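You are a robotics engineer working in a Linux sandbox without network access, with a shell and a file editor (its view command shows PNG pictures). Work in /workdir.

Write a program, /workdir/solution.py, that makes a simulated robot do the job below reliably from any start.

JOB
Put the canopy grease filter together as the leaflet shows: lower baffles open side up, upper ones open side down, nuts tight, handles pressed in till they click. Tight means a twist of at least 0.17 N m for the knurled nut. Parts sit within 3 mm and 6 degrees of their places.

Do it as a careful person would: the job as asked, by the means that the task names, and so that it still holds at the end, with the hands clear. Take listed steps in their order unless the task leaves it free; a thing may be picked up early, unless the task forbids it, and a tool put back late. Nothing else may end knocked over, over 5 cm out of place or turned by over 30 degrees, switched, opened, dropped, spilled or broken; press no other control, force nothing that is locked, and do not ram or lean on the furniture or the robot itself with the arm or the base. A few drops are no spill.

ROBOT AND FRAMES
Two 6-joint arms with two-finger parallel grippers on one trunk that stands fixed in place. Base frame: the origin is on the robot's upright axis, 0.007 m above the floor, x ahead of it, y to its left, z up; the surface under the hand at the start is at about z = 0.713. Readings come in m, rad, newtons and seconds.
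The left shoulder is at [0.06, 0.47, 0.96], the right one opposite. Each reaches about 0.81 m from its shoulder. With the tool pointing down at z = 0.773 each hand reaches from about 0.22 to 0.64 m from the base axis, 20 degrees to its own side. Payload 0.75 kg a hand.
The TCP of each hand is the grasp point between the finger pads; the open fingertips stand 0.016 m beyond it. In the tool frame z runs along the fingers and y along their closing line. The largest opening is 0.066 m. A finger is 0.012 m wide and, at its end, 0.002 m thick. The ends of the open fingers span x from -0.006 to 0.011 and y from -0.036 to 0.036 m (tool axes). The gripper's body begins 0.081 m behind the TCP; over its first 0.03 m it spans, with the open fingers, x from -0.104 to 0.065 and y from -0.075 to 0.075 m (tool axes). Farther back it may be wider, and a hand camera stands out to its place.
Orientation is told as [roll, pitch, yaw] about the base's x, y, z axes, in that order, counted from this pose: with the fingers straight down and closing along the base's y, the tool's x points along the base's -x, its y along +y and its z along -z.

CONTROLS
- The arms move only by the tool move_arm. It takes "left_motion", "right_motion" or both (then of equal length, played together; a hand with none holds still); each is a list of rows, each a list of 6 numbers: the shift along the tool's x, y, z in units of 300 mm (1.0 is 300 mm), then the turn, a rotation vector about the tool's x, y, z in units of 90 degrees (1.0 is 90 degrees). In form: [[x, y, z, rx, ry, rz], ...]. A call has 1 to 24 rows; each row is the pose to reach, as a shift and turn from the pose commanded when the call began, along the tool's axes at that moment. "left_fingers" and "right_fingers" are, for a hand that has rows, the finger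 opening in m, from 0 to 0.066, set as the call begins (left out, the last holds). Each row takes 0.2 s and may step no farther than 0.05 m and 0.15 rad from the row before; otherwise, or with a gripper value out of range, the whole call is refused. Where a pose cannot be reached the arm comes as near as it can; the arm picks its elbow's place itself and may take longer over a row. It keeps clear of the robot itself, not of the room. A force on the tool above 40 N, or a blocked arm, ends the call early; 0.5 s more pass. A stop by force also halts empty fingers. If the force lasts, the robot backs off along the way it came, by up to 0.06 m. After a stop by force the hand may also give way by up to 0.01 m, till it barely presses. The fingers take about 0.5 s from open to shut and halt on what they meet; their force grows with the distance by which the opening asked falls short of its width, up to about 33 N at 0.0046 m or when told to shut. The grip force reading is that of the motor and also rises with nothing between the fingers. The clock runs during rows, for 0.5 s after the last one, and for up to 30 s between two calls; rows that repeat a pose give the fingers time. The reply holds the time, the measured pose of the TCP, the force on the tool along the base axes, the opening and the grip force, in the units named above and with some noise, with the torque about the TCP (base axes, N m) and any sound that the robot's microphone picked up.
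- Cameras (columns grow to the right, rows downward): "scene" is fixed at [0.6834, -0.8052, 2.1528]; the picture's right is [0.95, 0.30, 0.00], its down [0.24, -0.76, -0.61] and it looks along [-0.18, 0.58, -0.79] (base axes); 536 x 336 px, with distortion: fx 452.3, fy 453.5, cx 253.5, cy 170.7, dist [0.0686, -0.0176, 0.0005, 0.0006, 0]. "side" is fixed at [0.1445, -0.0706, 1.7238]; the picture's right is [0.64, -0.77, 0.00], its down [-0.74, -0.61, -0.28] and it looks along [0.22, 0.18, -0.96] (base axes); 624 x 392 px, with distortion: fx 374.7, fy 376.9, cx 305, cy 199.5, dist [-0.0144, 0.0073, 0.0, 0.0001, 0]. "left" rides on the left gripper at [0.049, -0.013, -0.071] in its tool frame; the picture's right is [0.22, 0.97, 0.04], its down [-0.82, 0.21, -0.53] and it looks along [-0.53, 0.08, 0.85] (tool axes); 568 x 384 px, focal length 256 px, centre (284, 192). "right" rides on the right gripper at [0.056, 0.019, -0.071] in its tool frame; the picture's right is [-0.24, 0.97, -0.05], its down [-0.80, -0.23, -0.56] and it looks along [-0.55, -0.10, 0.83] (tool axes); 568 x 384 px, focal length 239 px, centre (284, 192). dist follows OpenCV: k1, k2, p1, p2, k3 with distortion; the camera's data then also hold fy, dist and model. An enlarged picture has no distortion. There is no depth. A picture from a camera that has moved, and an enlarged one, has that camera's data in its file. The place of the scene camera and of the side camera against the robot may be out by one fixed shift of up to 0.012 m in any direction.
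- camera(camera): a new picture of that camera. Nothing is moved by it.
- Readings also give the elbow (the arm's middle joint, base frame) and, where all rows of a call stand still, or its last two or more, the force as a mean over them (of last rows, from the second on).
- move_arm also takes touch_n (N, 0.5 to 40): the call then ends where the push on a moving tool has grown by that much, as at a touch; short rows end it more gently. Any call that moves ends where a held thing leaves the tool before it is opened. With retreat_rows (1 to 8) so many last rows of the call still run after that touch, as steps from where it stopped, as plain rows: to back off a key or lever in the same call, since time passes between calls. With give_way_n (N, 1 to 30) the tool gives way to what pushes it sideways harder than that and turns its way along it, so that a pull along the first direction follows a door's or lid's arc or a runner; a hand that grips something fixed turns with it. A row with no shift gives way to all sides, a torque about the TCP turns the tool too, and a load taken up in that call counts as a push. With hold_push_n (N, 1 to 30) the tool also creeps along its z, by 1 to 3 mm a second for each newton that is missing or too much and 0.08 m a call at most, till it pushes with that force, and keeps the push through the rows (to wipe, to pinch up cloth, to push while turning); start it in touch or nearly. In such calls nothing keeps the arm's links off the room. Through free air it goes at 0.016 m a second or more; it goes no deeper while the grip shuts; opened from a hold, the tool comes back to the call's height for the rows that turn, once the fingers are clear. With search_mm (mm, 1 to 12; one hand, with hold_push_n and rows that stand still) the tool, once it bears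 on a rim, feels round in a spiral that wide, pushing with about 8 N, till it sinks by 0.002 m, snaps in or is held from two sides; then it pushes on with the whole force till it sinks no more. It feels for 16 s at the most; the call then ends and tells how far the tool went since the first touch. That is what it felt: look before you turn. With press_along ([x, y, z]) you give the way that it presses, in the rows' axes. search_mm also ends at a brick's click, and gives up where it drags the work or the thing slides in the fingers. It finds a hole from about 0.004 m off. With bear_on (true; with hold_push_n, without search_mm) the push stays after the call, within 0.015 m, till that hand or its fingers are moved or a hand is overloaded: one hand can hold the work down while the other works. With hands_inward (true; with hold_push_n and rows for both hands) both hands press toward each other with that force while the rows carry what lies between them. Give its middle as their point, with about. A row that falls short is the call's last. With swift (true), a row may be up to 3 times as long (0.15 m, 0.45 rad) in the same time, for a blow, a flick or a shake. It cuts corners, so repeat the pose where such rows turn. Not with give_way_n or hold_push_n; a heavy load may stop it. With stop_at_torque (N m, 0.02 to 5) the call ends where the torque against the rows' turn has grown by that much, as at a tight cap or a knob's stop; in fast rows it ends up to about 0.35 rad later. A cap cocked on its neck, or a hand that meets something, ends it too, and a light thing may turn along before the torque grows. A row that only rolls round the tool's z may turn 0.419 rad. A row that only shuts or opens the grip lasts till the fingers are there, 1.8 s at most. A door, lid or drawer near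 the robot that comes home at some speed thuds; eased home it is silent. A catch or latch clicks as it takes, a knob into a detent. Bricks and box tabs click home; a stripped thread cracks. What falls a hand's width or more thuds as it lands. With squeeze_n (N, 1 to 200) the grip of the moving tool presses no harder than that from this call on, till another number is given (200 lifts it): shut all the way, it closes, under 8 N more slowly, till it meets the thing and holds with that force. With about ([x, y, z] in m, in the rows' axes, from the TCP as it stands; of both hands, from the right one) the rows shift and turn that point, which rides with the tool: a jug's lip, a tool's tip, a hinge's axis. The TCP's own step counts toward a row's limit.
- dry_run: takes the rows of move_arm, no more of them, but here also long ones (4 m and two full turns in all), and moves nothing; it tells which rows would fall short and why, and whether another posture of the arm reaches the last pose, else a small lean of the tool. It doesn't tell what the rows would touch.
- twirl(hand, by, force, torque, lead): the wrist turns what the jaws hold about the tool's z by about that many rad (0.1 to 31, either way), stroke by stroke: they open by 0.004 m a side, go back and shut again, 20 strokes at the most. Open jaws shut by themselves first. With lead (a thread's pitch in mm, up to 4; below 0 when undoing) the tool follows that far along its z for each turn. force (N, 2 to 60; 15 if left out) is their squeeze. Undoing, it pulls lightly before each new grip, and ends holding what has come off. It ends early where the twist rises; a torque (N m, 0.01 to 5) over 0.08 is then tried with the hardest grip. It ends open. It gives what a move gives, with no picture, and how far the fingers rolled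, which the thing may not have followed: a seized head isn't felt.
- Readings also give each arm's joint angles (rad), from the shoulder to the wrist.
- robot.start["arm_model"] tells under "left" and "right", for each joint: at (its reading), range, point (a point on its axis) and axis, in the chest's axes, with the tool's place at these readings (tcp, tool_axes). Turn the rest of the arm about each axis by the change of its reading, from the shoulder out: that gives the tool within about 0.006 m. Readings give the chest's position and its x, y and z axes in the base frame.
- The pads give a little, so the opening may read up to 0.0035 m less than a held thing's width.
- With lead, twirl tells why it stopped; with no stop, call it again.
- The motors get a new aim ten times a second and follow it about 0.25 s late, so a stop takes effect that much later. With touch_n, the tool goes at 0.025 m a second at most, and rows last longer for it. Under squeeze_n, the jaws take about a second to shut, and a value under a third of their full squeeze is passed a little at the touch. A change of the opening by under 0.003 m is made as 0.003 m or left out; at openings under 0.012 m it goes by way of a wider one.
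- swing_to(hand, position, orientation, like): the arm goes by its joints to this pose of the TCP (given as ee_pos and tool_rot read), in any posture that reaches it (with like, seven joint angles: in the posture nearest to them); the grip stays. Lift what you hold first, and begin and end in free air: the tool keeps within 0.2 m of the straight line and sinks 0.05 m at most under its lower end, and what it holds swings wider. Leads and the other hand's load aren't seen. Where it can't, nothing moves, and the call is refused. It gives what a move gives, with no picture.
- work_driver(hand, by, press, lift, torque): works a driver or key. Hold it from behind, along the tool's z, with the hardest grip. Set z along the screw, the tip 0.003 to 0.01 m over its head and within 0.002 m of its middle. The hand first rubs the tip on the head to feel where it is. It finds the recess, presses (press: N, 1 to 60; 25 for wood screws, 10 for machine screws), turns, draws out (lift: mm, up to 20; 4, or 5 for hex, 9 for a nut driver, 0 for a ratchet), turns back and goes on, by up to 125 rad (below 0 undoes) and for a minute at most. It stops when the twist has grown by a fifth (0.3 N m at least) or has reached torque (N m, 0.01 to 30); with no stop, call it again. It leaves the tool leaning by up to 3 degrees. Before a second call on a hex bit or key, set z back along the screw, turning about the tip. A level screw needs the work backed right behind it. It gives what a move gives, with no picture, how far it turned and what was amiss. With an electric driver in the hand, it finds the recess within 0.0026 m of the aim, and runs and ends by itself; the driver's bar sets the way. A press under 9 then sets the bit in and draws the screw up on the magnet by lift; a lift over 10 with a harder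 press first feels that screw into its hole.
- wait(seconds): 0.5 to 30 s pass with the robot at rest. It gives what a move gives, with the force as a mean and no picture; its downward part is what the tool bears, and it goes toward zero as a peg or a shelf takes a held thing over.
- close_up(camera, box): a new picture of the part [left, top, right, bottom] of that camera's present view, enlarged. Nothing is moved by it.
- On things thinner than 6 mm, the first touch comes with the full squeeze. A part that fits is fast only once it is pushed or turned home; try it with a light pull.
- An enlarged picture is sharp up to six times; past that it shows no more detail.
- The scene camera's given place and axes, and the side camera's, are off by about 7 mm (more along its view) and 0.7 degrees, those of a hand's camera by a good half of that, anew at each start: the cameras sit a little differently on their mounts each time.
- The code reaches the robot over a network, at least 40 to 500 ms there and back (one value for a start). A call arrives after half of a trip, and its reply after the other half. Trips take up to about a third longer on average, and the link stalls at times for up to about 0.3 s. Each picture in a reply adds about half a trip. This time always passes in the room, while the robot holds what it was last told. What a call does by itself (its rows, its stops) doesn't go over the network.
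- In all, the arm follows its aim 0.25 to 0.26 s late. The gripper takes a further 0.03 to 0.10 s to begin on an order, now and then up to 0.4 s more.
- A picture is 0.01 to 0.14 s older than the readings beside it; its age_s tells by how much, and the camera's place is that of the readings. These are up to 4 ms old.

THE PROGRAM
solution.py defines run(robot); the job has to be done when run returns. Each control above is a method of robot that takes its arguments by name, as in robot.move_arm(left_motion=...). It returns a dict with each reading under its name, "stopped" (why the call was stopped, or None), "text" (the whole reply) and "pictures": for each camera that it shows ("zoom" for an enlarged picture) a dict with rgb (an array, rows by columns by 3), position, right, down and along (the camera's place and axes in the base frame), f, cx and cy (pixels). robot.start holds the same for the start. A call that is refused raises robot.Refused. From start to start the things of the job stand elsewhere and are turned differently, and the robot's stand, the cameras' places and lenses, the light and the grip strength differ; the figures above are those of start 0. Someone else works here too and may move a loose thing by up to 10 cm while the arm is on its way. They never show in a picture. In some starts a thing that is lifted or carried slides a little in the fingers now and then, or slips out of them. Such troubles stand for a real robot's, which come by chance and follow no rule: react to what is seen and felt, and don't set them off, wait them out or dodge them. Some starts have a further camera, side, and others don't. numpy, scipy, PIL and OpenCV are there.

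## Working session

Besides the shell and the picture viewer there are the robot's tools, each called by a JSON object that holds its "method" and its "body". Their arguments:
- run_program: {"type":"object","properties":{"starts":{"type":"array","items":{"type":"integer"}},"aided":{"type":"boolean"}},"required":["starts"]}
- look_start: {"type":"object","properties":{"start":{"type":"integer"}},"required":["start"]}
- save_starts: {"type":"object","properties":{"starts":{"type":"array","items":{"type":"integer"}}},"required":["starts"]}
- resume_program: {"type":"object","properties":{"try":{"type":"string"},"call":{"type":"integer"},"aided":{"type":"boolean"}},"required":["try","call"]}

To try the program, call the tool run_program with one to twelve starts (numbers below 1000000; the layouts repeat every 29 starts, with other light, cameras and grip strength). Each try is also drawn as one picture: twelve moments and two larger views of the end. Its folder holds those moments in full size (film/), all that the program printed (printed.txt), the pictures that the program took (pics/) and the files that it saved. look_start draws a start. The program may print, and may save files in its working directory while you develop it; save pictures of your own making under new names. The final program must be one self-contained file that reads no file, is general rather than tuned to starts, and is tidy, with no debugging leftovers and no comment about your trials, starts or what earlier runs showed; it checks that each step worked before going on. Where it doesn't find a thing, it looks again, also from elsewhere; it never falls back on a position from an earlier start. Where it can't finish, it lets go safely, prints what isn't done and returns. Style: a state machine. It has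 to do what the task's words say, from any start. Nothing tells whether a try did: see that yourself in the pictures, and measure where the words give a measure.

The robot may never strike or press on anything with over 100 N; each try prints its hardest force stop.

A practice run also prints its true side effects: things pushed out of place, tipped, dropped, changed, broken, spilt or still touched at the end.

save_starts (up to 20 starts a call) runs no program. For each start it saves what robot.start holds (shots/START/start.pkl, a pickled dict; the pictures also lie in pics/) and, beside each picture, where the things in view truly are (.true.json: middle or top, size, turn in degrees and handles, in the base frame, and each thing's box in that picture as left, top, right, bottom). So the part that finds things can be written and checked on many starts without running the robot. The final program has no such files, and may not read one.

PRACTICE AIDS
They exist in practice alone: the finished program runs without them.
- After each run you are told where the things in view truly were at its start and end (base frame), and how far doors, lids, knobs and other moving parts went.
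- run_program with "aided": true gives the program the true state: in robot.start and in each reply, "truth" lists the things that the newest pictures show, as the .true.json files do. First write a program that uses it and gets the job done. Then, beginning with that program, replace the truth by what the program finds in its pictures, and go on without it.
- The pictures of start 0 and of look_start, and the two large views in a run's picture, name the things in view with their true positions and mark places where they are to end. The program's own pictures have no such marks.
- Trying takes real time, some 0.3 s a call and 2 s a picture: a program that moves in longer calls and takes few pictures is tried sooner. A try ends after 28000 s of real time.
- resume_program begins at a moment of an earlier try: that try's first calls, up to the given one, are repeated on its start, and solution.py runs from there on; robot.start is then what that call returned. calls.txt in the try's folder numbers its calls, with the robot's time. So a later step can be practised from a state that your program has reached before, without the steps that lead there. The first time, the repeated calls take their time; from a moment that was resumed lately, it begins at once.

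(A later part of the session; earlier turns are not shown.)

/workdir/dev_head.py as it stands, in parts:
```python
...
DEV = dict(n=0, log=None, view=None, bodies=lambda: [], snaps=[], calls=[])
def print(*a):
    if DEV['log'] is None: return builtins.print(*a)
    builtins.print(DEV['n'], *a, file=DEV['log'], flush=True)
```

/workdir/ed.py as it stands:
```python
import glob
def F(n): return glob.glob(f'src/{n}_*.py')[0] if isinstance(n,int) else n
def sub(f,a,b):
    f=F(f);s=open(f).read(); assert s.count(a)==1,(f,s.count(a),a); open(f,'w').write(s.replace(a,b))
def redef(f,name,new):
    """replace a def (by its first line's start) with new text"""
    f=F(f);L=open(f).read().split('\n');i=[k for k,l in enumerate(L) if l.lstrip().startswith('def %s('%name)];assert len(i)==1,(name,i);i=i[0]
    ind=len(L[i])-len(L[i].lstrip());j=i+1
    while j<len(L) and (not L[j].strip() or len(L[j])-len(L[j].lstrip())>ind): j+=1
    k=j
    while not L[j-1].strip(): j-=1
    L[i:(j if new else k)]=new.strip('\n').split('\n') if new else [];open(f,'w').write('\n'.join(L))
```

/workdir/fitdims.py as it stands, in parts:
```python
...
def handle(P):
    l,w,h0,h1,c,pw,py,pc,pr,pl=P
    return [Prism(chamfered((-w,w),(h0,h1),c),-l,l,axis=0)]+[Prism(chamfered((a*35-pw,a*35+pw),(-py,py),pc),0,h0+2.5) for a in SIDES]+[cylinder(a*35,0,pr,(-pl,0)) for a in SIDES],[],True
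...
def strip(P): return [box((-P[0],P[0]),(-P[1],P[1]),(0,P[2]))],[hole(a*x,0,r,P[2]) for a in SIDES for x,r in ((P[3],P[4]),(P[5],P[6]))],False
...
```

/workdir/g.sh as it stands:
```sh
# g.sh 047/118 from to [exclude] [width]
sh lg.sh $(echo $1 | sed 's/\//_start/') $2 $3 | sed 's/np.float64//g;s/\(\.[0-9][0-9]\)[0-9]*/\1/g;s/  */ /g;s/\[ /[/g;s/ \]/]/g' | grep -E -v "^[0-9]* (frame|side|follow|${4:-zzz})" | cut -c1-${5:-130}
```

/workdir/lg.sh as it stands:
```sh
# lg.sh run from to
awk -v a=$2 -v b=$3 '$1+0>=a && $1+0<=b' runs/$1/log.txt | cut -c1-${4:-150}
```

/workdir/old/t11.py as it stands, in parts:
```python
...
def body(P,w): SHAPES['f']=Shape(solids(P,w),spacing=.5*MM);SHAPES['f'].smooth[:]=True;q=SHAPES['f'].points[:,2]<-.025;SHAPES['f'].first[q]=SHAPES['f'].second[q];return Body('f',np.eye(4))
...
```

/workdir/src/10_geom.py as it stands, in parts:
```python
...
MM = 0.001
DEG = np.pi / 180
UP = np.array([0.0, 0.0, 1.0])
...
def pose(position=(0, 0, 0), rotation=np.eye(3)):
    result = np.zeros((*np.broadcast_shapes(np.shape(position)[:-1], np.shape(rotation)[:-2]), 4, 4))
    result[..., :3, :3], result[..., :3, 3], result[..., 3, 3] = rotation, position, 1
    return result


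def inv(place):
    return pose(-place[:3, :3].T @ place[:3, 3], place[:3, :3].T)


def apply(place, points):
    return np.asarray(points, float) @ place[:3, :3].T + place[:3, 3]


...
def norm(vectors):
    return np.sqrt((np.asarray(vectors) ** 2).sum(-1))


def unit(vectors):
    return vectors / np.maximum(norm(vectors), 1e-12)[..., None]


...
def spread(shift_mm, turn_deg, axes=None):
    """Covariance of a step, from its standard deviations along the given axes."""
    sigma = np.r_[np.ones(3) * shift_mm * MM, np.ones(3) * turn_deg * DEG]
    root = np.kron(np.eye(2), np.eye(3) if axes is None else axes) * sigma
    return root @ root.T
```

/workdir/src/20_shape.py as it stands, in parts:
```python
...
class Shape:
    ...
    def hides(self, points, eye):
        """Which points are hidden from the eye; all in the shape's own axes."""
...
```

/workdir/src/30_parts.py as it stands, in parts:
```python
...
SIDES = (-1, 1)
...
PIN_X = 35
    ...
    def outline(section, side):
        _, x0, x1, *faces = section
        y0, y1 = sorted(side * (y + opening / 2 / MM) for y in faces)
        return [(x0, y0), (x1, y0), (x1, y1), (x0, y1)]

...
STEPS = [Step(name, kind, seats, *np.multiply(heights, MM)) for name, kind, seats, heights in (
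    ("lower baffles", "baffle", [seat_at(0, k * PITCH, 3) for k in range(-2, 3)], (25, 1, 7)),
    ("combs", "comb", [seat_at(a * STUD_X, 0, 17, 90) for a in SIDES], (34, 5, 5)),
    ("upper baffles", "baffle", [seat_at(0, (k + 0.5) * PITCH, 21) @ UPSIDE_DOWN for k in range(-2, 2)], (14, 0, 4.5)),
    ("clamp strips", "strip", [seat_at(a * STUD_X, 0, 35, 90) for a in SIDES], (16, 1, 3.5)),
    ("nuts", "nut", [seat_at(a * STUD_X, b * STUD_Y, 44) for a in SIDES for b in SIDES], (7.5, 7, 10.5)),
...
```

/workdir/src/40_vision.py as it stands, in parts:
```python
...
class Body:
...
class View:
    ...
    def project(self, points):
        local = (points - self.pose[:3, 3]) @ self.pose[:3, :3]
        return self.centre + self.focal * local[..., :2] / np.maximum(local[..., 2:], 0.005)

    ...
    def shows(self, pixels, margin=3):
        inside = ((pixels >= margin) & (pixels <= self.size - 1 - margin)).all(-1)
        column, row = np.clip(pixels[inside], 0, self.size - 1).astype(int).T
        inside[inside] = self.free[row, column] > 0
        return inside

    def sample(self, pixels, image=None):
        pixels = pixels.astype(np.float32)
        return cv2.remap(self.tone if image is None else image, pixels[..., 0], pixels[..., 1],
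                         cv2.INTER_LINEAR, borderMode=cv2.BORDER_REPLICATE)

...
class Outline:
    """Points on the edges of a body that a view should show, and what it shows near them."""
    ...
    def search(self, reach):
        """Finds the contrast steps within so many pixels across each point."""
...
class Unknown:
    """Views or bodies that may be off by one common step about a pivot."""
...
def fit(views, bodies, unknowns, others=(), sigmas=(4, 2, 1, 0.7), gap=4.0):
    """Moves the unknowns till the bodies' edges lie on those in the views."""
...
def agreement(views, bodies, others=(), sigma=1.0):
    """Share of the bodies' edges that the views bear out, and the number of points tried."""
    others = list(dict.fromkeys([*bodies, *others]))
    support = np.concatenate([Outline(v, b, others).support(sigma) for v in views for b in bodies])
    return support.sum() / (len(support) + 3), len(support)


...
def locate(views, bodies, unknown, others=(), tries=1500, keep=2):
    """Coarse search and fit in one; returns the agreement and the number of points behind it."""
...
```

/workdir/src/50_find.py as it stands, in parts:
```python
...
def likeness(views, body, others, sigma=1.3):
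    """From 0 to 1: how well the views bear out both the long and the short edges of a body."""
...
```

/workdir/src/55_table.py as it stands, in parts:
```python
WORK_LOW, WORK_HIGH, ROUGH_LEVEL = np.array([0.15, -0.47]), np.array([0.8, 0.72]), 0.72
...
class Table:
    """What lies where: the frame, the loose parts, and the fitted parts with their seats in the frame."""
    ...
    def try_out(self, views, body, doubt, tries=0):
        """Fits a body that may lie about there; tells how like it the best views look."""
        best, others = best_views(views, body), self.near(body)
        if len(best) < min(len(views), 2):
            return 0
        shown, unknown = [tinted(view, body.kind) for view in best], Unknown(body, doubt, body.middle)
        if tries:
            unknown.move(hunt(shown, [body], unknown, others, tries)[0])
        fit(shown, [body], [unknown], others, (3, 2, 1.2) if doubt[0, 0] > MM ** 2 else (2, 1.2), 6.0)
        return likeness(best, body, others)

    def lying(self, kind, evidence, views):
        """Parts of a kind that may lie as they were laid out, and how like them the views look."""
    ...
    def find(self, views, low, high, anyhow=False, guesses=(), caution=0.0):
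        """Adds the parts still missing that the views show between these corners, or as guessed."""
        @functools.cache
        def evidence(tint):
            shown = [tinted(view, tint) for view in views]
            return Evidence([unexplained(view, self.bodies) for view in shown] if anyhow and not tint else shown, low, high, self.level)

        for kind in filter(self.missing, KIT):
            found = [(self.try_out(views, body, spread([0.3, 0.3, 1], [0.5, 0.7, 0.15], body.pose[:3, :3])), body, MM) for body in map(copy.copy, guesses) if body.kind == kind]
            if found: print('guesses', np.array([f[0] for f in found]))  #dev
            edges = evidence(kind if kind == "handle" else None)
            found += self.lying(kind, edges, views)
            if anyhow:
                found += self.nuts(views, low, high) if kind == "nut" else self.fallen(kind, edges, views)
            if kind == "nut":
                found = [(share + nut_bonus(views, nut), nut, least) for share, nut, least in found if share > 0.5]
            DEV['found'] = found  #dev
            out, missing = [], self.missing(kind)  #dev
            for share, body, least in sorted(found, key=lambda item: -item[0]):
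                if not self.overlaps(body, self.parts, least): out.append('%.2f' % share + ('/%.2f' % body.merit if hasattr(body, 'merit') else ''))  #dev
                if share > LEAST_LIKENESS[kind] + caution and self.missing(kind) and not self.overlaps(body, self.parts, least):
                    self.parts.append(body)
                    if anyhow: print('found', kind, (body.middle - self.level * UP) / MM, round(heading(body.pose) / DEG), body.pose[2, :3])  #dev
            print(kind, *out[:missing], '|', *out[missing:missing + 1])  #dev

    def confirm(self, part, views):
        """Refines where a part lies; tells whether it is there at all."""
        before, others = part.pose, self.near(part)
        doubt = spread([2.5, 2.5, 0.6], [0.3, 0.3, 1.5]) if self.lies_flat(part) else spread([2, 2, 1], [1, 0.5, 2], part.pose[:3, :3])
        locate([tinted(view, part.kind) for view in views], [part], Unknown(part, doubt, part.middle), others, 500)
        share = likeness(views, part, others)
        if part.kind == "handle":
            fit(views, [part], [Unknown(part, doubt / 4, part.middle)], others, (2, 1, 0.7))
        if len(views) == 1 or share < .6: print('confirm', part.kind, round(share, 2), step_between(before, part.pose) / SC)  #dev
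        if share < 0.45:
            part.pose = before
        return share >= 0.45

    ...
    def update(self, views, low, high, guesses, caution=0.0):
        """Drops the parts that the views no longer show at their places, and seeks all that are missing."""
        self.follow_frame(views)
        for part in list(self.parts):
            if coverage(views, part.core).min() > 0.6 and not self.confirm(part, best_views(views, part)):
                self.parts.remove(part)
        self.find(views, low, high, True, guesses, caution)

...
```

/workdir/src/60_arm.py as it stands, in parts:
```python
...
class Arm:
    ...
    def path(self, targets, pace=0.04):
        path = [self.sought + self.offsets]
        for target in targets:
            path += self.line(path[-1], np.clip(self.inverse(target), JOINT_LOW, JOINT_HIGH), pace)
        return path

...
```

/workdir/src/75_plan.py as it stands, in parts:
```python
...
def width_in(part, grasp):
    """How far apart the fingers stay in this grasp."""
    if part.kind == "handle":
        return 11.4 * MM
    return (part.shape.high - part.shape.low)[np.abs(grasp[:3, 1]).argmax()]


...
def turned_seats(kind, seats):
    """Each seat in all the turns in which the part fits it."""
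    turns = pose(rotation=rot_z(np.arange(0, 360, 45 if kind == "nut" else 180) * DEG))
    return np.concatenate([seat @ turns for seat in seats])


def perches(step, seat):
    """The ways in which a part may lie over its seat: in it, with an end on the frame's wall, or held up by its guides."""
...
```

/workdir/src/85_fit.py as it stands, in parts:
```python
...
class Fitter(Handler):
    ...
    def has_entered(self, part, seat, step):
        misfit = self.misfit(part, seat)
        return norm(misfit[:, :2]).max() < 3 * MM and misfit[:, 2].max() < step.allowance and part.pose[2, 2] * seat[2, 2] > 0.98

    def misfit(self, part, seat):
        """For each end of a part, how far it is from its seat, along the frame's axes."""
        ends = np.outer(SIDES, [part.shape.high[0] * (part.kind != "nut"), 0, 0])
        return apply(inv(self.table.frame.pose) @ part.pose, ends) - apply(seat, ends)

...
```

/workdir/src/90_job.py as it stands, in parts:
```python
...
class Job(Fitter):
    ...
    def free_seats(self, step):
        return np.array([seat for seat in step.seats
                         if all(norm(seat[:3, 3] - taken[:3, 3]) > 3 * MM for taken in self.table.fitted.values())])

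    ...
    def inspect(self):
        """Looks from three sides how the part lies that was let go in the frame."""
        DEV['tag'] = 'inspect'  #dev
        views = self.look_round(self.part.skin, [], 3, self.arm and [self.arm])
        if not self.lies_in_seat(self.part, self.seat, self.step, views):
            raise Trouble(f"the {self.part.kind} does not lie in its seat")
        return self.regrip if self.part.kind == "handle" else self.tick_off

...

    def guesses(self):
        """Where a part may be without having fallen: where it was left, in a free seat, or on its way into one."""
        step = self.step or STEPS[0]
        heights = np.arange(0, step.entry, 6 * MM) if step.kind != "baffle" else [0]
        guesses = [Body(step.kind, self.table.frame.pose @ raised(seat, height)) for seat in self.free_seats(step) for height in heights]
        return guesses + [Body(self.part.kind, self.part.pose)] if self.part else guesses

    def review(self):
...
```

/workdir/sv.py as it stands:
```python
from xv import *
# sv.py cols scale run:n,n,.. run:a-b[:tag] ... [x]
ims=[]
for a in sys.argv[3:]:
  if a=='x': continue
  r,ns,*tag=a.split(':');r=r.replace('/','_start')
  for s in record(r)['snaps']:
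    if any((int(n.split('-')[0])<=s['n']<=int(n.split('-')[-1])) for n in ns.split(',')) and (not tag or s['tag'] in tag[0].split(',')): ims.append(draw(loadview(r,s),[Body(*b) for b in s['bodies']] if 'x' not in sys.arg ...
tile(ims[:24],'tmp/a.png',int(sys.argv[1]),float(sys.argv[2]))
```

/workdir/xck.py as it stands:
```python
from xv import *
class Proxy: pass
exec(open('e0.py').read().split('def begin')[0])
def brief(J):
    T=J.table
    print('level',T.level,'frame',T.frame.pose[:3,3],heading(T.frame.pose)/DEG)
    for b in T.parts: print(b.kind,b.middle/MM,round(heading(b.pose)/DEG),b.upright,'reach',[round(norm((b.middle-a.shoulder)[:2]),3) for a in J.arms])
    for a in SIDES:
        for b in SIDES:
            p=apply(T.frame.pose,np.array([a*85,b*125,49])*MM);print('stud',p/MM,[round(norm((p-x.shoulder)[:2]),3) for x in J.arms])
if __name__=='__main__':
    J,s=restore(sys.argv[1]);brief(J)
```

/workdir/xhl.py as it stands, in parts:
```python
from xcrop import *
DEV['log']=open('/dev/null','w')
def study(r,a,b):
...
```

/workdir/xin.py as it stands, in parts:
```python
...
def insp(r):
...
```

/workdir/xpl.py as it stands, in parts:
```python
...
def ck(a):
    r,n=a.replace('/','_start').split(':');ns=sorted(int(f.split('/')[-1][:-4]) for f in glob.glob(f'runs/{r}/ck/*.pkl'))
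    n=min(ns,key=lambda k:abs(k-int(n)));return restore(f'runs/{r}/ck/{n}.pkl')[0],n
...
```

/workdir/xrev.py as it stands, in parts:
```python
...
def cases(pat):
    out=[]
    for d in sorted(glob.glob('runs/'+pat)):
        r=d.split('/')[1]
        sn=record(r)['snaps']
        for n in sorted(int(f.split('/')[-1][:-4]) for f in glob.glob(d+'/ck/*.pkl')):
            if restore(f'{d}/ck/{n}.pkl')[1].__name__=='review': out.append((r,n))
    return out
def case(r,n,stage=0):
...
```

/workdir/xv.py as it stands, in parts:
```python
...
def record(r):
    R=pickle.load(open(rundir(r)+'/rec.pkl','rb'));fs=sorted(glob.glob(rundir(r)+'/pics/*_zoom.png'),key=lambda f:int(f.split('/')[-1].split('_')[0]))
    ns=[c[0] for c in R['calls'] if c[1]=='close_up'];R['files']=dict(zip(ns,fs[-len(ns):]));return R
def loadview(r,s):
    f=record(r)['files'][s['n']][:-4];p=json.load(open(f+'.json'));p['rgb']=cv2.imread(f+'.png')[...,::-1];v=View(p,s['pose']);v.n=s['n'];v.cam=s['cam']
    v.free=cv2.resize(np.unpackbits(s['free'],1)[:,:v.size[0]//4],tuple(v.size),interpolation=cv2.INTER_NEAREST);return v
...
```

View /workdir/tmp/a.png

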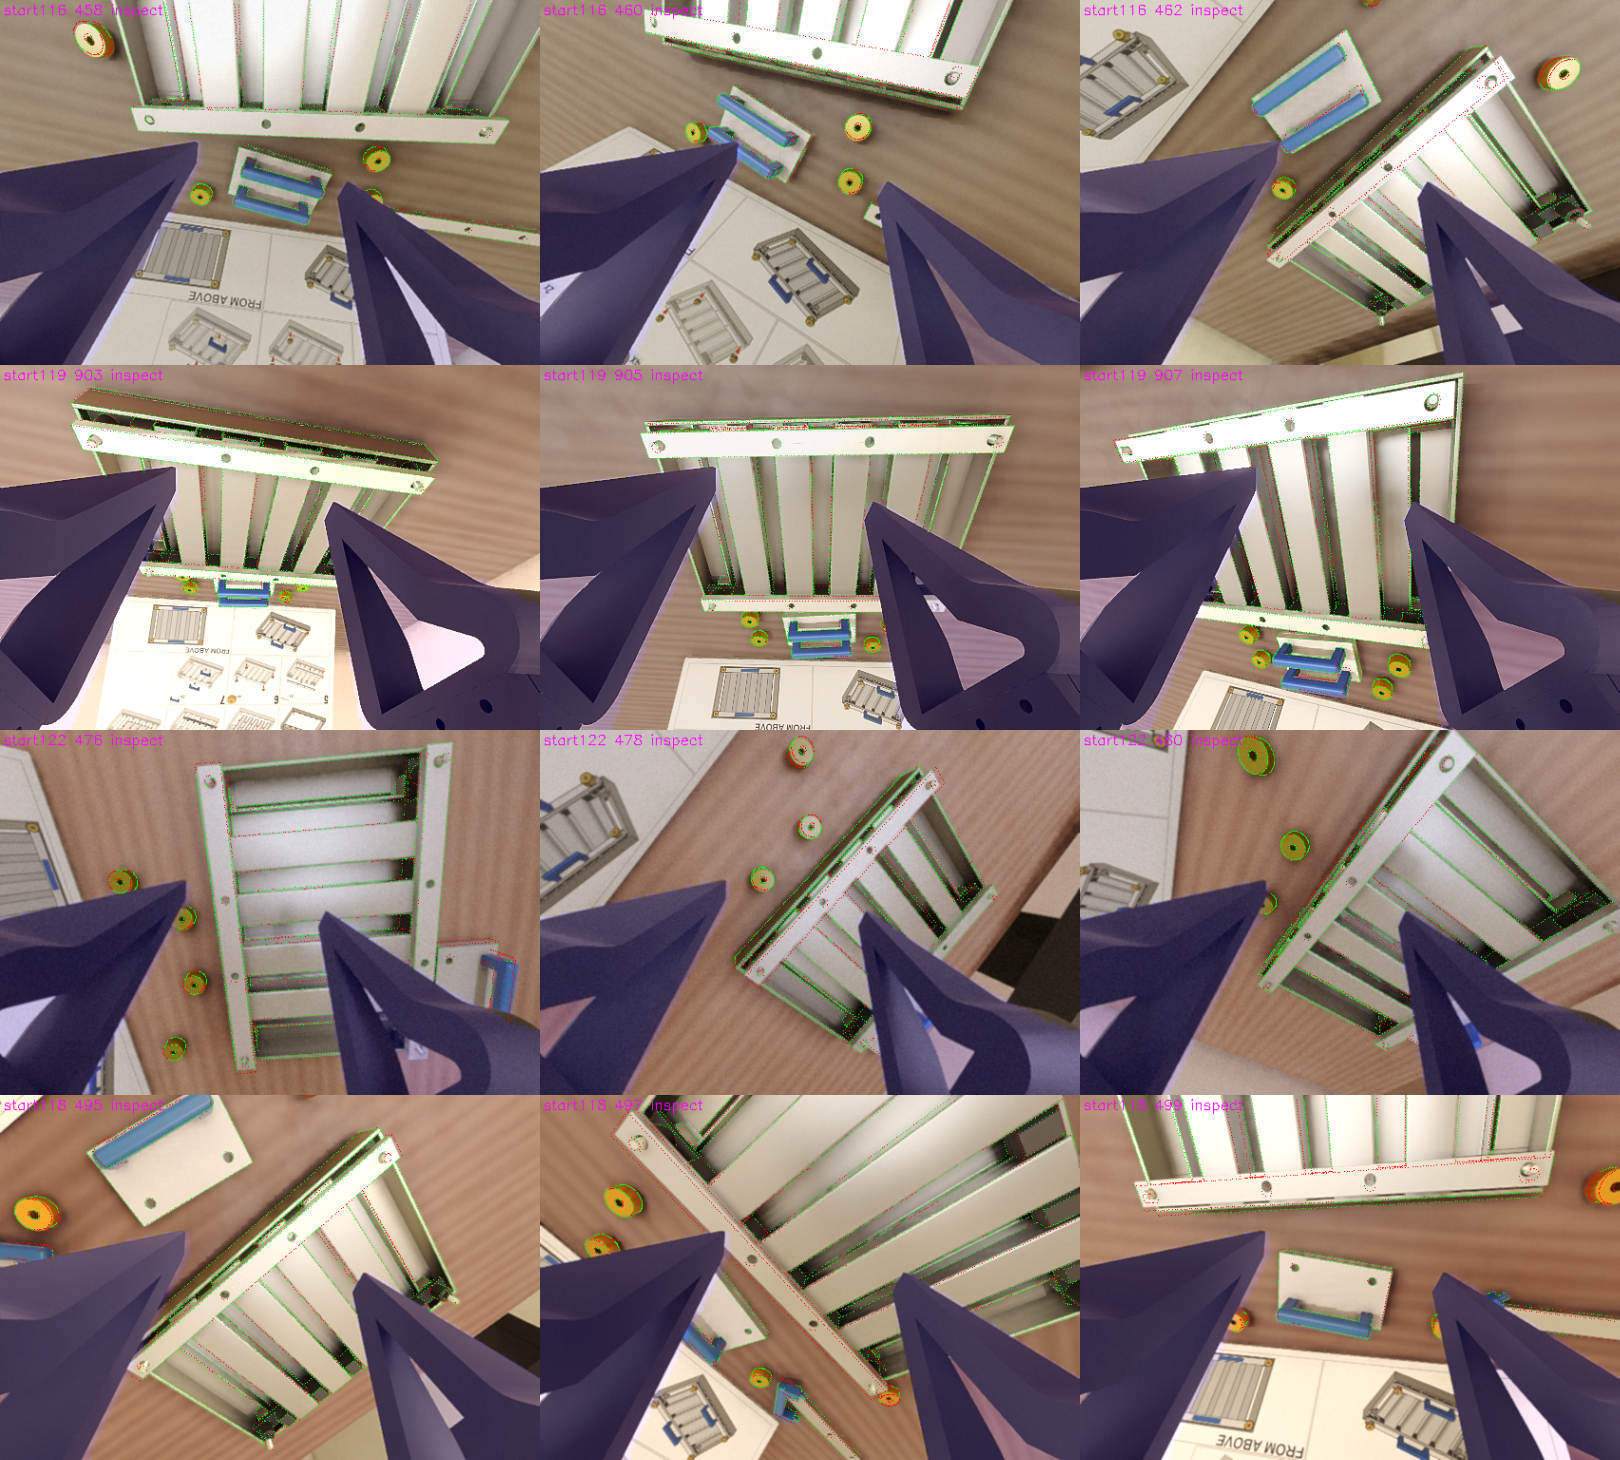

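```bash
cd /workdir; cat > /tmp/a.py <<'E'
import sys; sys.path.insert(0,'.')
from xin import *
for st_ in sys.argv[2:]:
    for l,views,B,part,step,seat in insp(f'047_start{st_}'):
        if part.kind not in sys.argv[1]: continue
        t=time.time();out=[];F=B[0].pose;ends=np.outer(SIDES,[part.shape.high[0],0,0])
        A=[B[0]]+[b for b in B[1:] if b is not part and any(np.abs(inv(F)@b.pose-s).max()<1e-3 for S in STEPS if S.kind==b.kind for s in turned_seats(b.kind,S.seats))]+[part]
        part.pose=F@seat
        for v in views: locate([v],A,Unknown(v,spread([2.5,2.5,1],[.3,.3,.9]),part.middle),B,500)
        P=[v.pose for v in views]
        for p in perches(step,seat):
            part.pose=F@p
            for v,q in zip(views,P): v.pose=q
            U=[Unknown(part,spread([0.5,0.5,0.2],[1,0.05,0.15],part.pose[:3,:3]))]+[Unknown(v,spread(1,.4),part.middle) for v in views]
            fit(views,A,U,(),(2.5,1.5,1),7.0)
            out.append((agreement(views,[part],A)[0],agreement(views,A[:-1],A)[0],(apply(inv(F)@part.pose,ends)-apply(seat,ends))/MM))
        sc=np.array([(o[0]+2*o[1]) for o in out]);k=1+sc[1:].argmax()
        z=' '.join(l).split('[')[1].split(']')[0].split()
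        print(st_,l[0],part.kind,l[3],z[2],z[5],'| seat %.2f %.2f'%out[0][:2],'alt %.2f %.2f'%out[k][:2],out[k][2][:,2].round(),'%.2f'%(sc[0]-sc[k]),'%.1f'%(time.time()-t))
E
(python /tmp/a.py strip 116 117 118 119 120 > tmp/o1 & python /tmp/a.py strip 121 122 123 125 126 128 > tmp/o2; wait); cat tmp/o1 tmp/o2
```

```text
116 462 strip 0.54 -1.36 -2.06 | seat 0.66 0.75 alt 0.79 0.76 [5. 5.] -0.14 4.6
116 491 strip 0.73 7.67 6.94 | seat 0.60 0.66 alt 0.88 0.69 [5. 5.] -0.34 6.1
116 532 strip 0.5 -5.65 -6.63 | seat 0.66 0.67 alt 0.71 0.67 [5. 5.] -0.06 6.0
117 576 strip 0.88 4.91 0.37 | seat 0.78 0.69 alt 0.87 0.71 [5. 0.] -0.12 5.0
117 618 strip 0.82 -1.01 -0.32 | seat 0.82 0.72 alt 0.76 0.70 [-0.  5.] 0.09 5.0
117 649 strip 0.76 0.47 -0.07 | seat 0.75 0.71 alt 0.65 0.71 [ 5. -0.] 0.11 4.9
118 499 strip 0.66 -0.03 0.3 | seat 0.84 0.74 alt 0.79 0.74 [ 5. -0.] 0.06 5.0
118 556 strip 0.85 -1.25 0.79 | seat 0.86 0.71 alt 0.82 0.70 [-0.  5.] 0.06 4.6
119 696 strip 0.71 -3.69 -4.67 | seat 0.86 0.75 alt 0.82 0.74 [ 5. -0.] 0.06 5.2
119 730 strip 0.8 5.02 0.98 | seat 0.79 0.73 alt 0.88 0.75 [5. 0.] -0.14 5.2
119 868 strip 0.79 4.78 5.14 | seat 0.68 0.74 alt 0.82 0.76 [5. 5.] -0.19 5.5
119 907 strip 0.7 2.08 1.89 | seat 0.85 0.75 alt 0.77 0.74 [ 5. -0.] 0.08 6.1
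120 454 strip 0.8 0.03 0.11 | seat 0.80 0.73 alt 0.76 0.71 [-0.  5.] 0.07 5.0
120 523 strip 0.91 0.43 5.32 | seat 0.80 0.73 alt 0.91 0.75 [0. 5.] -0.14 6.0
120 541 strip 0.85 5.04 -0.32 | seat 0.78 0.74 alt 0.86 0.74 [5. 0.] -0.09 5.8
120 581 strip 0.84 5.99 0.87 | seat 0.73 0.74 alt 0.84 0.76 [5. 0.] -0.14 6.1
120 621 strip 0.84 0.61 0.46 | seat 0.85 0.77 alt 0.77 0.77 [ 5. -0.] 0.08 5.7
122 448 strip 0.79 0.26 0.1 | seat 0.80 0.73 alt 0.72 0.71 [ 5. -0.] 0.11 5.4
122 480 strip 0.71 3.35 1.67 | seat 0.72 0.72 alt 0.71 0.72 [0. 5.] 0.00 5.8
123 531 strip 0.9 -0.26 -0.76 | seat 0.91 0.74 alt 0.84 0.71 [ 5. -1.] 0.14 5.0
123 557 strip 0.88 0.49 4.68 | seat 0.81 0.73 alt 0.89 0.74 [0. 5.] -0.12 6.2
123 598 strip 0.82 2.51 5.87 | seat 0.80 0.72 alt 0.86 0.74 [0. 5.] -0.10 5.8
123 635 strip 0.81 0.58 0.28 | seat 0.82 0.75 alt 0.77 0.75 [ 5. -0.] 0.06 6.2
125 647 strip 0.84 4.87 5.08 | seat 0.66 0.68 alt 0.84 0.71 [5. 5.] -0.24 5.6
125 687 strip 0.7 4.55 3.58 | seat 0.58 0.73 alt 0.73 0.73 [5. 5.] -0.14 4.9
125 728 strip 0.69 0.08 1.1 | seat 0.72 0.70 alt 0.71 0.70 [-0.  5.] 0.00 4.5
125 757 strip 0.84 0.25 -0.06 | seat 0.85 0.72 alt 0.76 0.72 [ 5. -0.] 0.11 5.9
126 456 strip 0.74 0.38 0.18 | seat 0.78 0.76 alt 0.75 0.75 [ 5. -0.] 0.04 5.0
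126 484 strip 0.85 -0.36 -0.8 | seat 0.85 0.72 alt 0.79 0.71 [ 5. -0.] 0.08 5.9
128 542 strip 0.79 0.37 0.59 | seat 0.83 0.75 alt 0.76 0.74 [-0.  5.] 0.08 4.7
128 596 strip 0.75 0.74 0.4 | seat 0.75 0.76 alt 0.68 0.75 [-0.  5.] 0.08 5.8
```

```bash
cd /workdir; ls runs/047_start116; cat > /tmp/e.py <<'E'
import sys; sys.path.insert(0,'.')
from ed import *
redef(85,'lies_in_seat','''
    def find_perch(self, part, seat, step, views):
        """Finds which of the ways in which a long part may lie over this seat the views bear out best, and how well."""
        frame, bodies = self.table.frame, [*self.table.assembly, part]
        for view in views:
            locate([view], bodies, Unknown(view, spread([2.5, 2.5, 1], [0.3, 0.3, 0.9]), part.middle), self.table.parts, 500)
        cameras, results = [view.pose for view in views], []
        seated, *others = frame.pose @ perches(step, seat)
        others.sort(key=lambda place: -likeness(views, Body(part.kind, place), self.table.assembly, 2.0))
        for part.pose in [seated, *others[:6]]:
            for view, view.pose in zip(views, cameras):
                pass
            unknowns = [Unknown(part, spread([0.6, 0.6, 0.2], [1, 0.05, 0.2], part.pose[:3, :3]))]
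            fit(views, bodies, unknowns + [Unknown(view, spread(1, 0.4), part.middle) for view in views], (), (2.5, 1.5, 1), 7.0)
            share = agreement(views, [part], bodies)[0]
            results.append((share + 2 * agreement(views, self.table.assembly, bodies)[0], share, part.pose))
        print('perch', np.array([r[0] for r in results]) - results[0][0])  #dev
        _, share, part.pose = max(results, key=lambda result: result[0])
        return share

    def lies_in_seat(self, part, seat, step, views):
        """Finds how a part lies that should be in this seat; tells whether it is."""
        part.pose = self.table.frame.pose @ seat
        if part.kind in ("nut", "handle"):
            doubt = spread([0.8, 0.5, 2], [0.5, 0.5, 0.1] if part.kind == "nut" else [2, 0.7, 0.2], part.pose[:3, :3])
            share, _ = locate(views, [part], Unknown(part, doubt), self.table.bodies, 500)
        else:
            share = self.find_perch(part, seat, step, views)
        print('inspect', part.kind, round(share, 2), 0, self.misfit(part, seat).ravel() / MM, round(part.pose[2, 1] / DEG, 1))  #dev
        return share > (0.36 if part.kind == "nut" else 0.48) and self.has_entered(part, seat, step)
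''')
sub(85,'''            for view, view.pose in zip(views, cameras):
                pass
''','''            for view, camera in zip(views, cameras):
                view.pose = camera
''')
redef(90,'guesses','''
    def guesses(self):
        """Where a part may be without having fallen: where it was left, in a free seat, or on its way into one."""
        step = self.step or STEPS[0]
        guesses = [Body(step.kind, self.table.frame.pose @ place) for seat in self.free_seats(step) for place in perches(step, seat)]
        return guesses + [Body(self.part.kind, self.part.pose)] if self.part else guesses
''')
sub(55,"spread([0.3, 0.3, 1], [0.5, 0.7, 0.15], body.pose[:3, :3])","spread([0.7, 0.4, 1], [0.5, 0.7, 0.15], body.pose[:3, :3])")
sub(55,"if found: print('guesses', np.array([f[0] for f in found]))","if found: print('guesses', np.sort([f[0] for f in found])[::-1][:6])")
E
python /tmp/e.py; cat > /tmp/a.py <<'E'
import sys; sys.path.insert(0,'.')
from xin import *
J=object.__new__(Job)
for st_ in sys.argv[1:]:
    for l,views,B,part,step,seat in insp(f'047_start{st_}'):
        t=time.time();F=B[0].pose;J.table=T=Table(B[0])
        for b in B[1:]:
            if b is not part and any(np.abs(inv(F)@b.pose-s).max()<1e-3 for S in STEPS if S.kind==b.kind for s in turned_seats(b.kind,S.seats)): T.fitted[b]=inv(F)@b.pose
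            else: T.parts.append(b)
        z=' '.join(l).split('[')[1].split(']')[0].split()
        print('@',st_,l[0],l[3],z[2],z[5]);print(J.lies_in_seat(part,seat,step,views),'%.1f'%(time.time()-t))
E
(python /tmp/a.py 116 117 118 119 120 > tmp/o1 & python /tmp/a.py 121 122 123 125 126 128 > tmp/o2; wait); cat tmp/o1 tmp/o2 | tr '\n' ' ' | tr '@' '\n' | sed 's/  */ /g' > tmp/o3; python - <<'E'
import re
for l in open('/workdir/tmp/o3'):
    m=re.search(r'perch \[(.*?)\] inspect (\w+) ([\d.]+)',l)
    if not m: continue
    v=[float(x) for x in m[1].split()]
    if max(v[1:])>-0.05 or float(m[3])<.6: print(l.split('perch')[0],m[2],m[3],max(v[1:]),l.split('[')[-1].strip())
E
```

```text
calls.txt
ck
film
film.png
log.txt
pics
printed.txt
rec.pkl
solution.py
 116 462 0.54 -1.36 -2.06  strip 0.79 0.14 0.61 -0.5 5.24 0.45 -0.5 5.22] 1.4 False 2.2
 116 491 0.73 7.67 6.94  strip 0.88 0.34 0.46 -0.55 5.42 0.47 -0.55 5.35] 0.1 False 3.0
 116 532 0.5 -5.65 -6.63  strip 0.71 0.06 0.44 -0.58 5.26 0.49 -0.58 5.21] -1.2 False 3.0
 117 343 0.43 0.25 10.57  comb 0.78 0.5 0.63 1.35 22.69 1.06 1.4 28.15] -0.9 False 1.7
 117 576 0.88 4.91 0.37  strip 0.87 0.11 -0.68 0.85 5.35 0.24 0.91 0.06] 0.3 False 2.4
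 119 468 0.4 3.32 5.63  comb 0.79 0.46 0.95 -0.73 23.31 0.82 -0.73 23.31] 0.0 False 1.8
 119 730 0.8 5.02 0.98  strip 0.88 0.14 0.54 -0.12 5.33 0.26 -0.07 0.11] -0.6 False 2.4
 119 868 0.79 4.78 5.14  strip 0.82 0.19 0.68 -0.31 5.25 0.42 -0.31 5.29] -0.1 False 2.5
 120 523 0.91 0.43 5.32  strip 0.91 0.14 0.74 -0.61 0.07 0.6 -0.56 5.42] -0.5 False 3.1
 120 541 0.85 5.04 -0.32  strip 0.86 0.09 0.41 -0.47 5.33 0.52 -0.52 0.01] 0.1 False 2.9
 120 581 0.84 5.99 0.87  strip 0.84 0.14 0.51 0.45 5.43 0.58 0.4 0.1 ] 0.4 False 3.0
 121 355 0.36 -2.7 -3.84  comb 0.71 0.42 0.77 -0.9 23.31 0.85 -0.9 23.33] -0.1 False 1.8
 121 440 0.64 6.16 0.06  baffle 0.69 0.18 -4.62 -0.76 6.93 -4.74 -0.78 0.02] -0.0 False 2.0
 121 863 0.68 6.07 -0.85  baffle 0.73 0.16 -4.34 -0.69 6.82 -4.46 -0.8 -0.06] 0.2 False 2.3
 122 480 0.71 3.35 1.67  strip 0.71 0.0 -0.4 -0.71 -0.01 0.68 -0.76 5.25] 0.5 False 2.8
 123 447 0.82 0.7 7.07  baffle 0.81 0.44 -2.65 -0.43 -0.01 -2.54 -0.53 6.76] 0.6 False 2.2
 123 557 0.88 0.49 4.68  strip 0.9 0.13 0.64 0.67 0.02 0.79 0.72 5.3 ] -0.4 False 2.9
 123 598 0.82 2.51 5.87  strip 0.86 0.1 0.49 0.35 0.09 0.84 0.4 5.45] -0.0 False 2.8
 125 647 0.84 4.87 5.08  strip 0.84 0.22 0.67 0.61 5.17 0.87 0.61 5.17] 0.6 False 2.7
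 125 687 0.7 4.55 3.58  strip 0.73 0.15 0.56 -0.78 5.25 0.51 -0.78 5.22] -0.2 False 2.4
 125 728 0.69 0.08 1.1  strip 0.72 -0.01 0.93 0.1 0.19 0.78 0.1 0.19] -1.2 True 2.2
 126 456 0.74 0.38 0.18  strip 0.78 -0.04 0.13 0.3 0.22 0.04 0.3 0.16] -0.2 True 2.3
```

```bash
cd /workdir; cat xrev.py; sh g.sh 047/118 1040 1135 | cut -c1-170 | head -50; python sv.py 4 0.8 047/118:1050-1063 047/118:1358-1372 x
```

```text
from xck import *
from t14 import ortho
def cases(pat):
    out=[]
    for d in sorted(glob.glob('runs/'+pat)):
        r=d.split('/')[1]
        sn=record(r)['snaps']
        for n in sorted(int(f.split('/')[-1][:-4]) for f in glob.glob(d+'/ck/*.pkl')):
            if restore(f'{d}/ck/{n}.pkl')[1].__name__=='review': out.append((r,n))
    return out
def case(r,n,stage=0):
    J,s=restore(f'runs/{r}/ck/{n}.pkl')
    L=[l.split() for l in open(f'runs/{r}/log.txt')];L=[l for l in L if len(l)>3 and l[1]=='review' and int(l[0])>n]
    end=int(L[stage][0])
    vs=[loadview(r,s) for s in record(r)['snaps'] if n<s['n']<=end]
    T=J.table;part=J.part or T.frame
    if part in T.parts: T.parts.remove(part)
    reach=float(L[stage][2])+.06
    return J,vs,np.maximum(part.skin.min(0)[:2]-reach,WORK_LOW),np.minimum(part.skin.max(0)[:2]+reach,WORK_HIGH)
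def plan(J,vs,new,text,c=None,half=.19,res=.001):
    T=J.table;c=(J.part or T.frame).middle if c is None else c
    z=np.mean([b.middle[2] for b in new]) if new else T.level+.015
    im,px=ortho(vs,z,c[:2]-half,c[:2]+half,res)
    for b in T.bodies:
        if b in new or b not in T.fitted:
            for p in px(b.corners): cv2.circle(im,tuple(p.tolist()),2 if b in new else 1,(255,0,0) if b in new else (0,255,0),-1)
    cv2.putText(im,text,(3,15),0,0.5,(255,0,255),1);return im[:int(2*half/res),:int(2*half/res)]
if __name__=='__main__':
    C=[]
    for a in sys.argv[1:]: C+=[(a.split(':')[0].replace('/','_start'),int(a.split(':')[1]))] if ':' in a else cases(a.replace('/','_start'))
    ims=[]
    for r,n in C:
        print('#',r,n);J,vs,lo,hi=case(r,n);old=list(J.table.parts);t=time.time();J.table.update(vs,lo,hi,J.guesses());print('%.0f s'%(time.time()-t))
        ims.append(plan(J,vs,[b for b in J.table.parts if b not in old],f'{r} {n}'))
    tile(ims,'tmp/a.png',4,1)
1044 pins [0.68 0.68 0.67] [-0.13 0.09 0.01 0.11 0.04 0.14] [-2.92 1.42 8.47 -2.95 2.14 6.42]
1050 pins [0.67 0.67 0.68] [0.24 -0.24 -0.1 -0.24 0.07 -0.22] [-1. -1.31 7.34 -1.05 0.8 5.46]
1050 Setback: the handle's pins don't find their holes
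1063 review 0.05 4
1063 guesses [0.03 0.03 0. 0. 0.05]
1063 handle 0.39/0.35 | 0.37/0.36
1074 review 0.13 9
1074 guesses [0.03 0.03 0. 0. 0.07]
1074 handle 0.41/0.32 | 0.40/0.36
1092 review 0.25 15
1092 guesses [0.03 0.04 0. 0. 0.07]
1092 handle 0.23/0.42 | 0.21/0.42
1121 review 1 25
1121 confirm handle 0.59 [0.57 0.11 1.2 0.22 0.56 -0.17]
1121 guesses [0.02 0.03 0. 0. 0.07]
1121 handle 0.30 | 0.26
```

View /workdir/tmp/a.png

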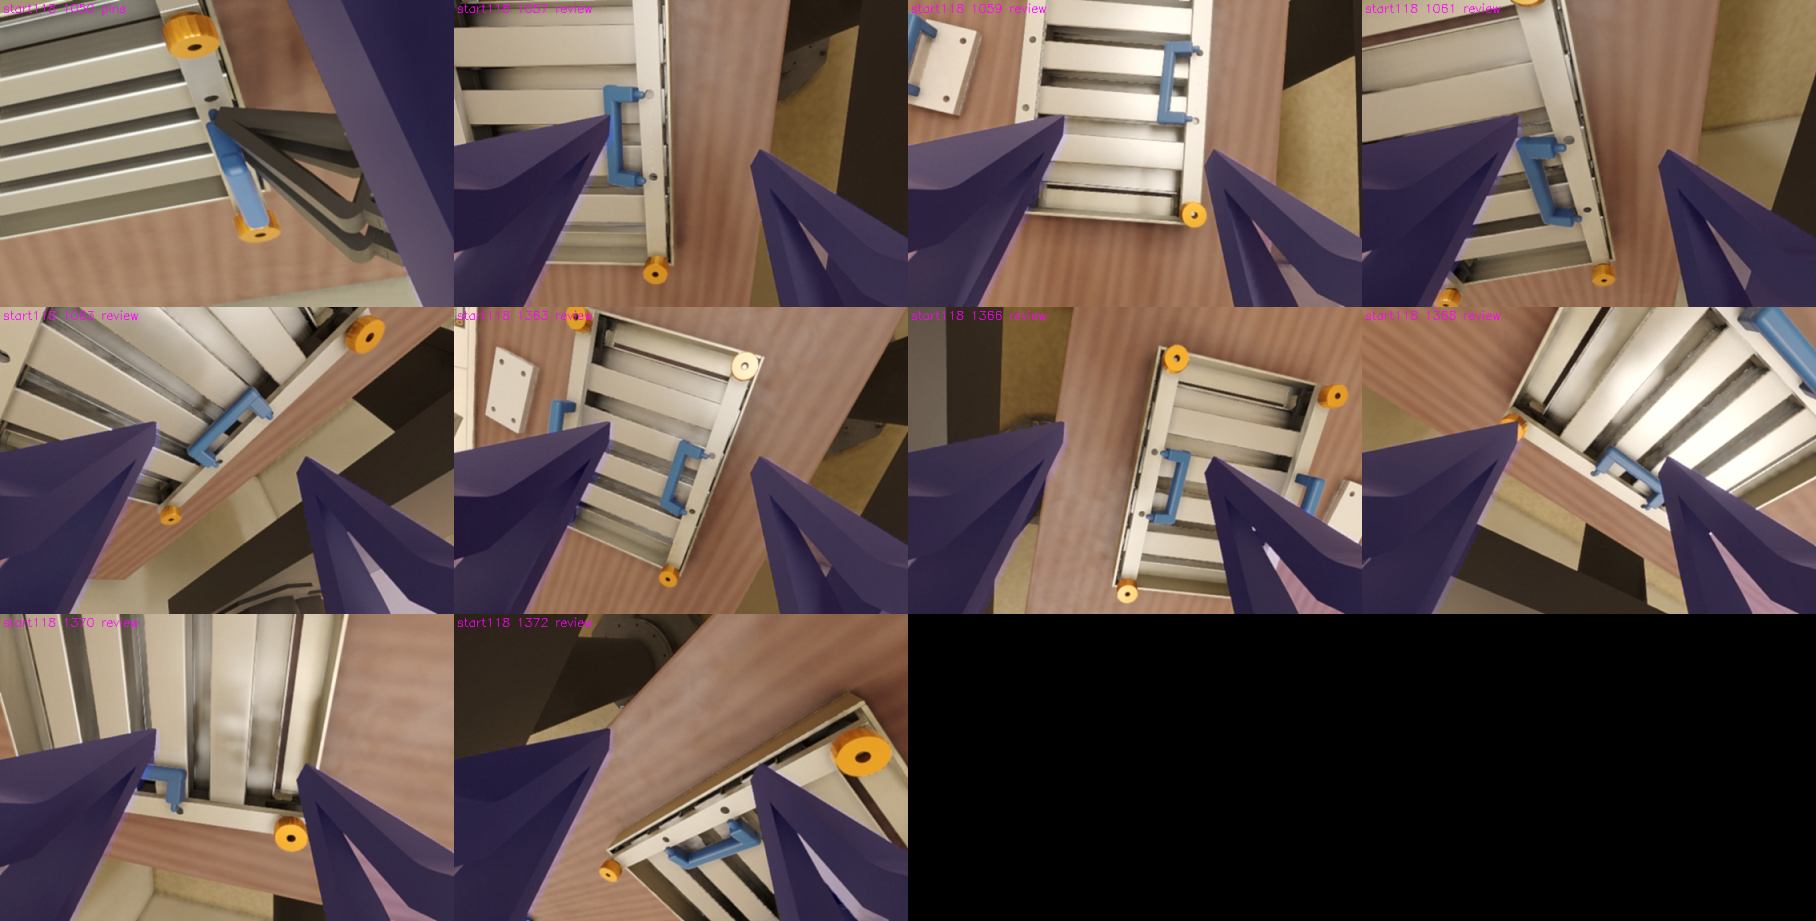

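```bash
cd /workdir; cat > /tmp/e.py <<'E'
import sys; sys.path.insert(0,'.')
from ed import *
redef(50,'likeness','''
def blueness(views, handle, others):
    """The share of a handle's bar and posts that the views show as blue."""
    points = [(x, 0, 22) for x in range(-35, 36, 7)] + [(side * PIN_X, 0, z) for side in SIDES for z in (3, 6, 9, 12, 15)]
    points, tints = apply(handle.pose, np.array(points) * MM), []
    for view in views:
        shown = view.shows(view.project(points))
        for other in others:
            shown &= other is handle or ~other.shape.hides(apply(inv(other.pose), points), apply(inv(other.pose), view.pose[:3, 3]))
        tints += list(view.sample(view.project(points)[None])[0, shown] @ [-1, 0, 1])
    return np.greater(tints, 0.1).sum() / (len(tints) + 1)


def likeness(views, body, others, sigma=1.3):
    """From 0 to 1: how well the views bear out both the long and the short edges of a body."""
    outlines = [Outline(view, body, others) for view in views]
    support = np.concatenate([outline.support(sigma) for outline in outlines])
    along = body.shape.along[np.concatenate([outline.index for outline in outlines])]
    if body.kind == "nut":
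        axes = [unit(view.project(body.middle) - view.project(body.pose[:3, 3])) for view in views]
        along = np.concatenate([np.c_[outline.run @ axis, outline.across @ axis] for outline, axis in zip(outlines, axes)])
    if body.kind == "handle":
        along, support = np.c_[along[:, 0], norm(along[:, 1:])], support * blueness(views, body, others)
    return np.sqrt(np.prod([support[group].sum() / (group.sum() + 2) for group in np.abs(along.T[:2]) > 0.7]))
''')
sub(55,'''(3, 2, 1.2) if doubt[0, 0] > MM ** 2 else (2, 1.2), 6.0)
''','''(3, 2, 1.2) if doubt[0, 0] > MM ** 2 else (2, 1.2), 6.0)
        if body.kind == "handle":
            fit(best, [body], [unknown], others, (2, 1.2), 6.0)
''')
sub(55,'''        share = likeness(views, part, others)
        if part.kind == "handle":
            fit(views, [part], [Unknown(part, doubt / 4, part.middle)], others, (2, 1, 0.7))
''','''        if part.kind == "handle":
            fit(views, [part], [Unknown(part, doubt / 4, part.middle)], others, (2, 1, 0.7))
        share = likeness(views, part, others)
''')
E
python /tmp/e.py; cat > /tmp/a.py <<'E'
import sys; sys.path.insert(0,'.')
from xrev import *
from xpl import ck
DEV['log']=open('/dev/null','w')
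def top(T):
    F=sorted(DEV['found'],key=lambda f:-f[0]);out=[]
    for s,b,_ in F:
        if all(norm(b.middle-o.middle)>5*MM or b.pose[:3,2]@o.pose[:3,2]<.9 for _,o in out): out.append((s,b))
    return ' '.join('%.2f(%d,%d,%d;%d)'%(s,*(b.middle-T.level*UP)/MM,np.arccos(np.clip(b.pose[2,2],-1,1))/DEG) for s,b in out[:4])
for st_ in sys.argv[1:]:
    r=f'047_start{st_}';J,n=ck(f'047/{st_}:0');T=J.table
    T.parts=[p for p in T.parts if p.kind!='handle']
    S=[s for s in record(r)['snaps'] if s['n']<=n and s['cam']!='fixed']
    L=[int(l.split()[0]) for l in open(f'runs/{r}/log.txt') if ' offsets ' in l][0]
    vs=[loadview(r,s) for s in S if s['n']>L];T.find(vs,WORK_LOW,WORK_HIGH);builtins.print(st_,'survey',top(T))
    for r,n in cases(r):
        try: J,vs,lo,hi=case(r,n)
        except IndexError: continue
        if J.part.kind!='handle': continue
        J.table.update(vs,lo,hi,J.guesses());builtins.print(st_,n,top(J.table))
E
(python /tmp/a.py 116 117 119 120 121 > tmp/o1 & python /tmp/a.py 118 122 123 125 126 128 > tmp/o2; wait); cat tmp/o1 tmp/o2
```

```text
116 survey 0.80(551,203,22;1) 0.47(392,-460,5;92) 0.45(404,-462,9;91) 0.32(381,-433,18;2)
117 survey 0.84(690,388,3;89) 0.25(669,398,5;95) 0.25(680,393,7;87) 0.23(722,399,5;86)
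117 1167 0.88(242,216,5;89) 0.54(246,218,13;143) 0.45(255,221,8;6) 0.31(258,220,17;7)
117 1208 0.87(203,86,5;90) 0.46(196,87,16;158) 0.34(192,86,15;6) 0.28(194,89,32;144)
117 1252 0.57(204,86,5;86) 0.29(199,87,15;143) 0.25(211,85,5;85) 0.24(194,88,9;1)
117 1263 0.85(204,86,4;88) 0.67(204,86,11;91) 0.57(202,86,12;128) 0.55(205,86,17;87)
117 1273 0.85(204,86,5;88) 0.54(200,87,14;137) 0.37(181,90,5;90) 0.31(193,90,11;2)
117 1287 0.86(203,87,5;91) 0.31(180,91,5;88) 0.24(232,106,5;88) 0.17(200,98,23;6)
117 1304 0.87(203,86,5;87) 0.38(516,139,7;64) 0.36(180,90,4;90) 0.28(541,156,10;88)
117 1325 0.00(309,208,53;0) 0.00(309,208,60;0) 0.00(203,86,4;88) 0.00(302,-457,20;0)
117 1385 0.13(217,84,5;90) 0.02(238,20,44;38) 0.01(235,27,36;41) 0.00(241,19,50;39)
119 survey 0.16(510,216,22;6) 0.00(511,185,20;0) 0.00(547,186,20;0) 0.00(517,185,20;0)
120 survey 0.81(598,461,10;93) 0.40(607,469,18;2) 0.35(596,461,23;13) 0.33(338,-452,20;11)
120 461 0.86(601,465,8;91) 0.50(604,466,16;134) 0.38(608,466,20;152) 0.25(599,461,20;5)
120 488 0.82(506,504,3;92) 0.53(509,506,10;131) 0.36(509,510,15;153) 0.28(506,509,20;143)
120 1073 0.46(211,97,5;87) 0.26(207,98,13;135) 0.22(220,96,5;88) 0.21(204,98,19;159)
120 1176 0.79(219,97,6;85) 0.47(214,99,18;147) 0.28(196,102,7;89) 0.25(215,97,28;143)
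120 1195 0.84(219,98,6;89) 0.51(215,99,15;139) 0.32(212,102,22;155) 0.28(196,103,7;94)
120 1246 0.83(410,497,4;89) 0.55(413,494,14;140) 0.34(406,498,12;85) 0.31(409,496,15;16)
120 1332 0.60(173,269,2;90) 0.25(183,305,20;2) 0.24(196,269,3;88) 0.17(193,270,19;3)
120 1375 0.68(173,269,2;85) 0.52(174,266,7;93) 0.41(179,266,15;153) 0.26(184,287,19;6)
120 1416 0.00(326,235,54;0) 0.00(326,235,59;0) 0.00(172,269,5;100) 0.00(514,199,20;0)
120 1474 0.78(174,270,5;87) 0.50(179,262,14;90) 0.35(182,271,11;89) 0.27(197,242,21;10)
121 survey 0.47(401,-462,5;92) 0.46(389,-453,5;86) 0.45(372,-463,10;94) 0.43(399,-443,22;6)
118 survey 0.82(642,343,10;99) 0.81(625,184,19;3) 0.43(362,-460,9;96) 0.41(399,-459,24;3)
118 518 0.82(488,430,3;88) 0.40(489,424,15;147) 0.21(497,408,3;89) 0.21(491,417,14;5)
118 1055 0.68(338,215,46;104) 0.50(341,215,52;137) 0.07(358,213,42;7) 0.02(319,213,83;2)
118 1202 0.04(477,207,62;75) 0.03(498,206,58;57) 0.00(318,215,53;0) 0.00(318,215,60;0)
118 1361 0.01(318,216,76;1) 0.01(320,214,58;0) 0.00(507,194,20;0) 0.00(514,182,6;91)
118 1445 0.75(340,217,46;108) 0.60(339,217,39;70) 0.51(345,216,53;153) 0.04(317,217,77;0)
118 1465 0.71(338,217,44;99) 0.60(339,216,40;73) 0.55(342,216,50;136) 0.02(506,206,19;7)
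118 1545 0.61(340,217,37;73) 0.00(318,217,53;0) 0.00(318,218,58;2)
118 1615 0.48(340,217,38;73) 0.14(498,206,59;73) 0.09(348,-426,22;3) 0.01(318,217,53;0)
118 1692 0.81(357,434,4;89) 0.54(353,433,9;84) 0.48(353,-456,11;89) 0.47(357,-460,5;92)
122 survey 0.84(730,430,3;88) 0.40(744,460,9;89) 0.33(427,139,17;9) 0.29(723,432,13;105)
123 survey 0.88(620,435,5;87) 0.81(574,153,21;4) 0.29(608,437,17;7) 0.27(558,126,20;1)
123 1074 0.87(620,435,5;88) 0.54(618,435,12;129) 0.41(612,436,17;160) 0.31(611,433,22;158)
123 1176 0.77(459,159,55;1) 0.29(459,157,74;0) 0.03(569,155,11;91) 0.00(291,168,52;0)
125 survey 0.84(573,195,20;3) 0.83(609,190,19;3) 0.54(386,-453,7;88) 0.30(579,195,21;4)
126 survey 0.46(325,-461,15;85) 0.40(368,-437,22;10) 0.37(326,-448,11;92) 0.29(325,-432,23;8)
128 survey 0.80(566,210,20;5) 0.76(602,212,20;1) 0.39(389,-438,3;91) 0.38(567,178,21;9)
```

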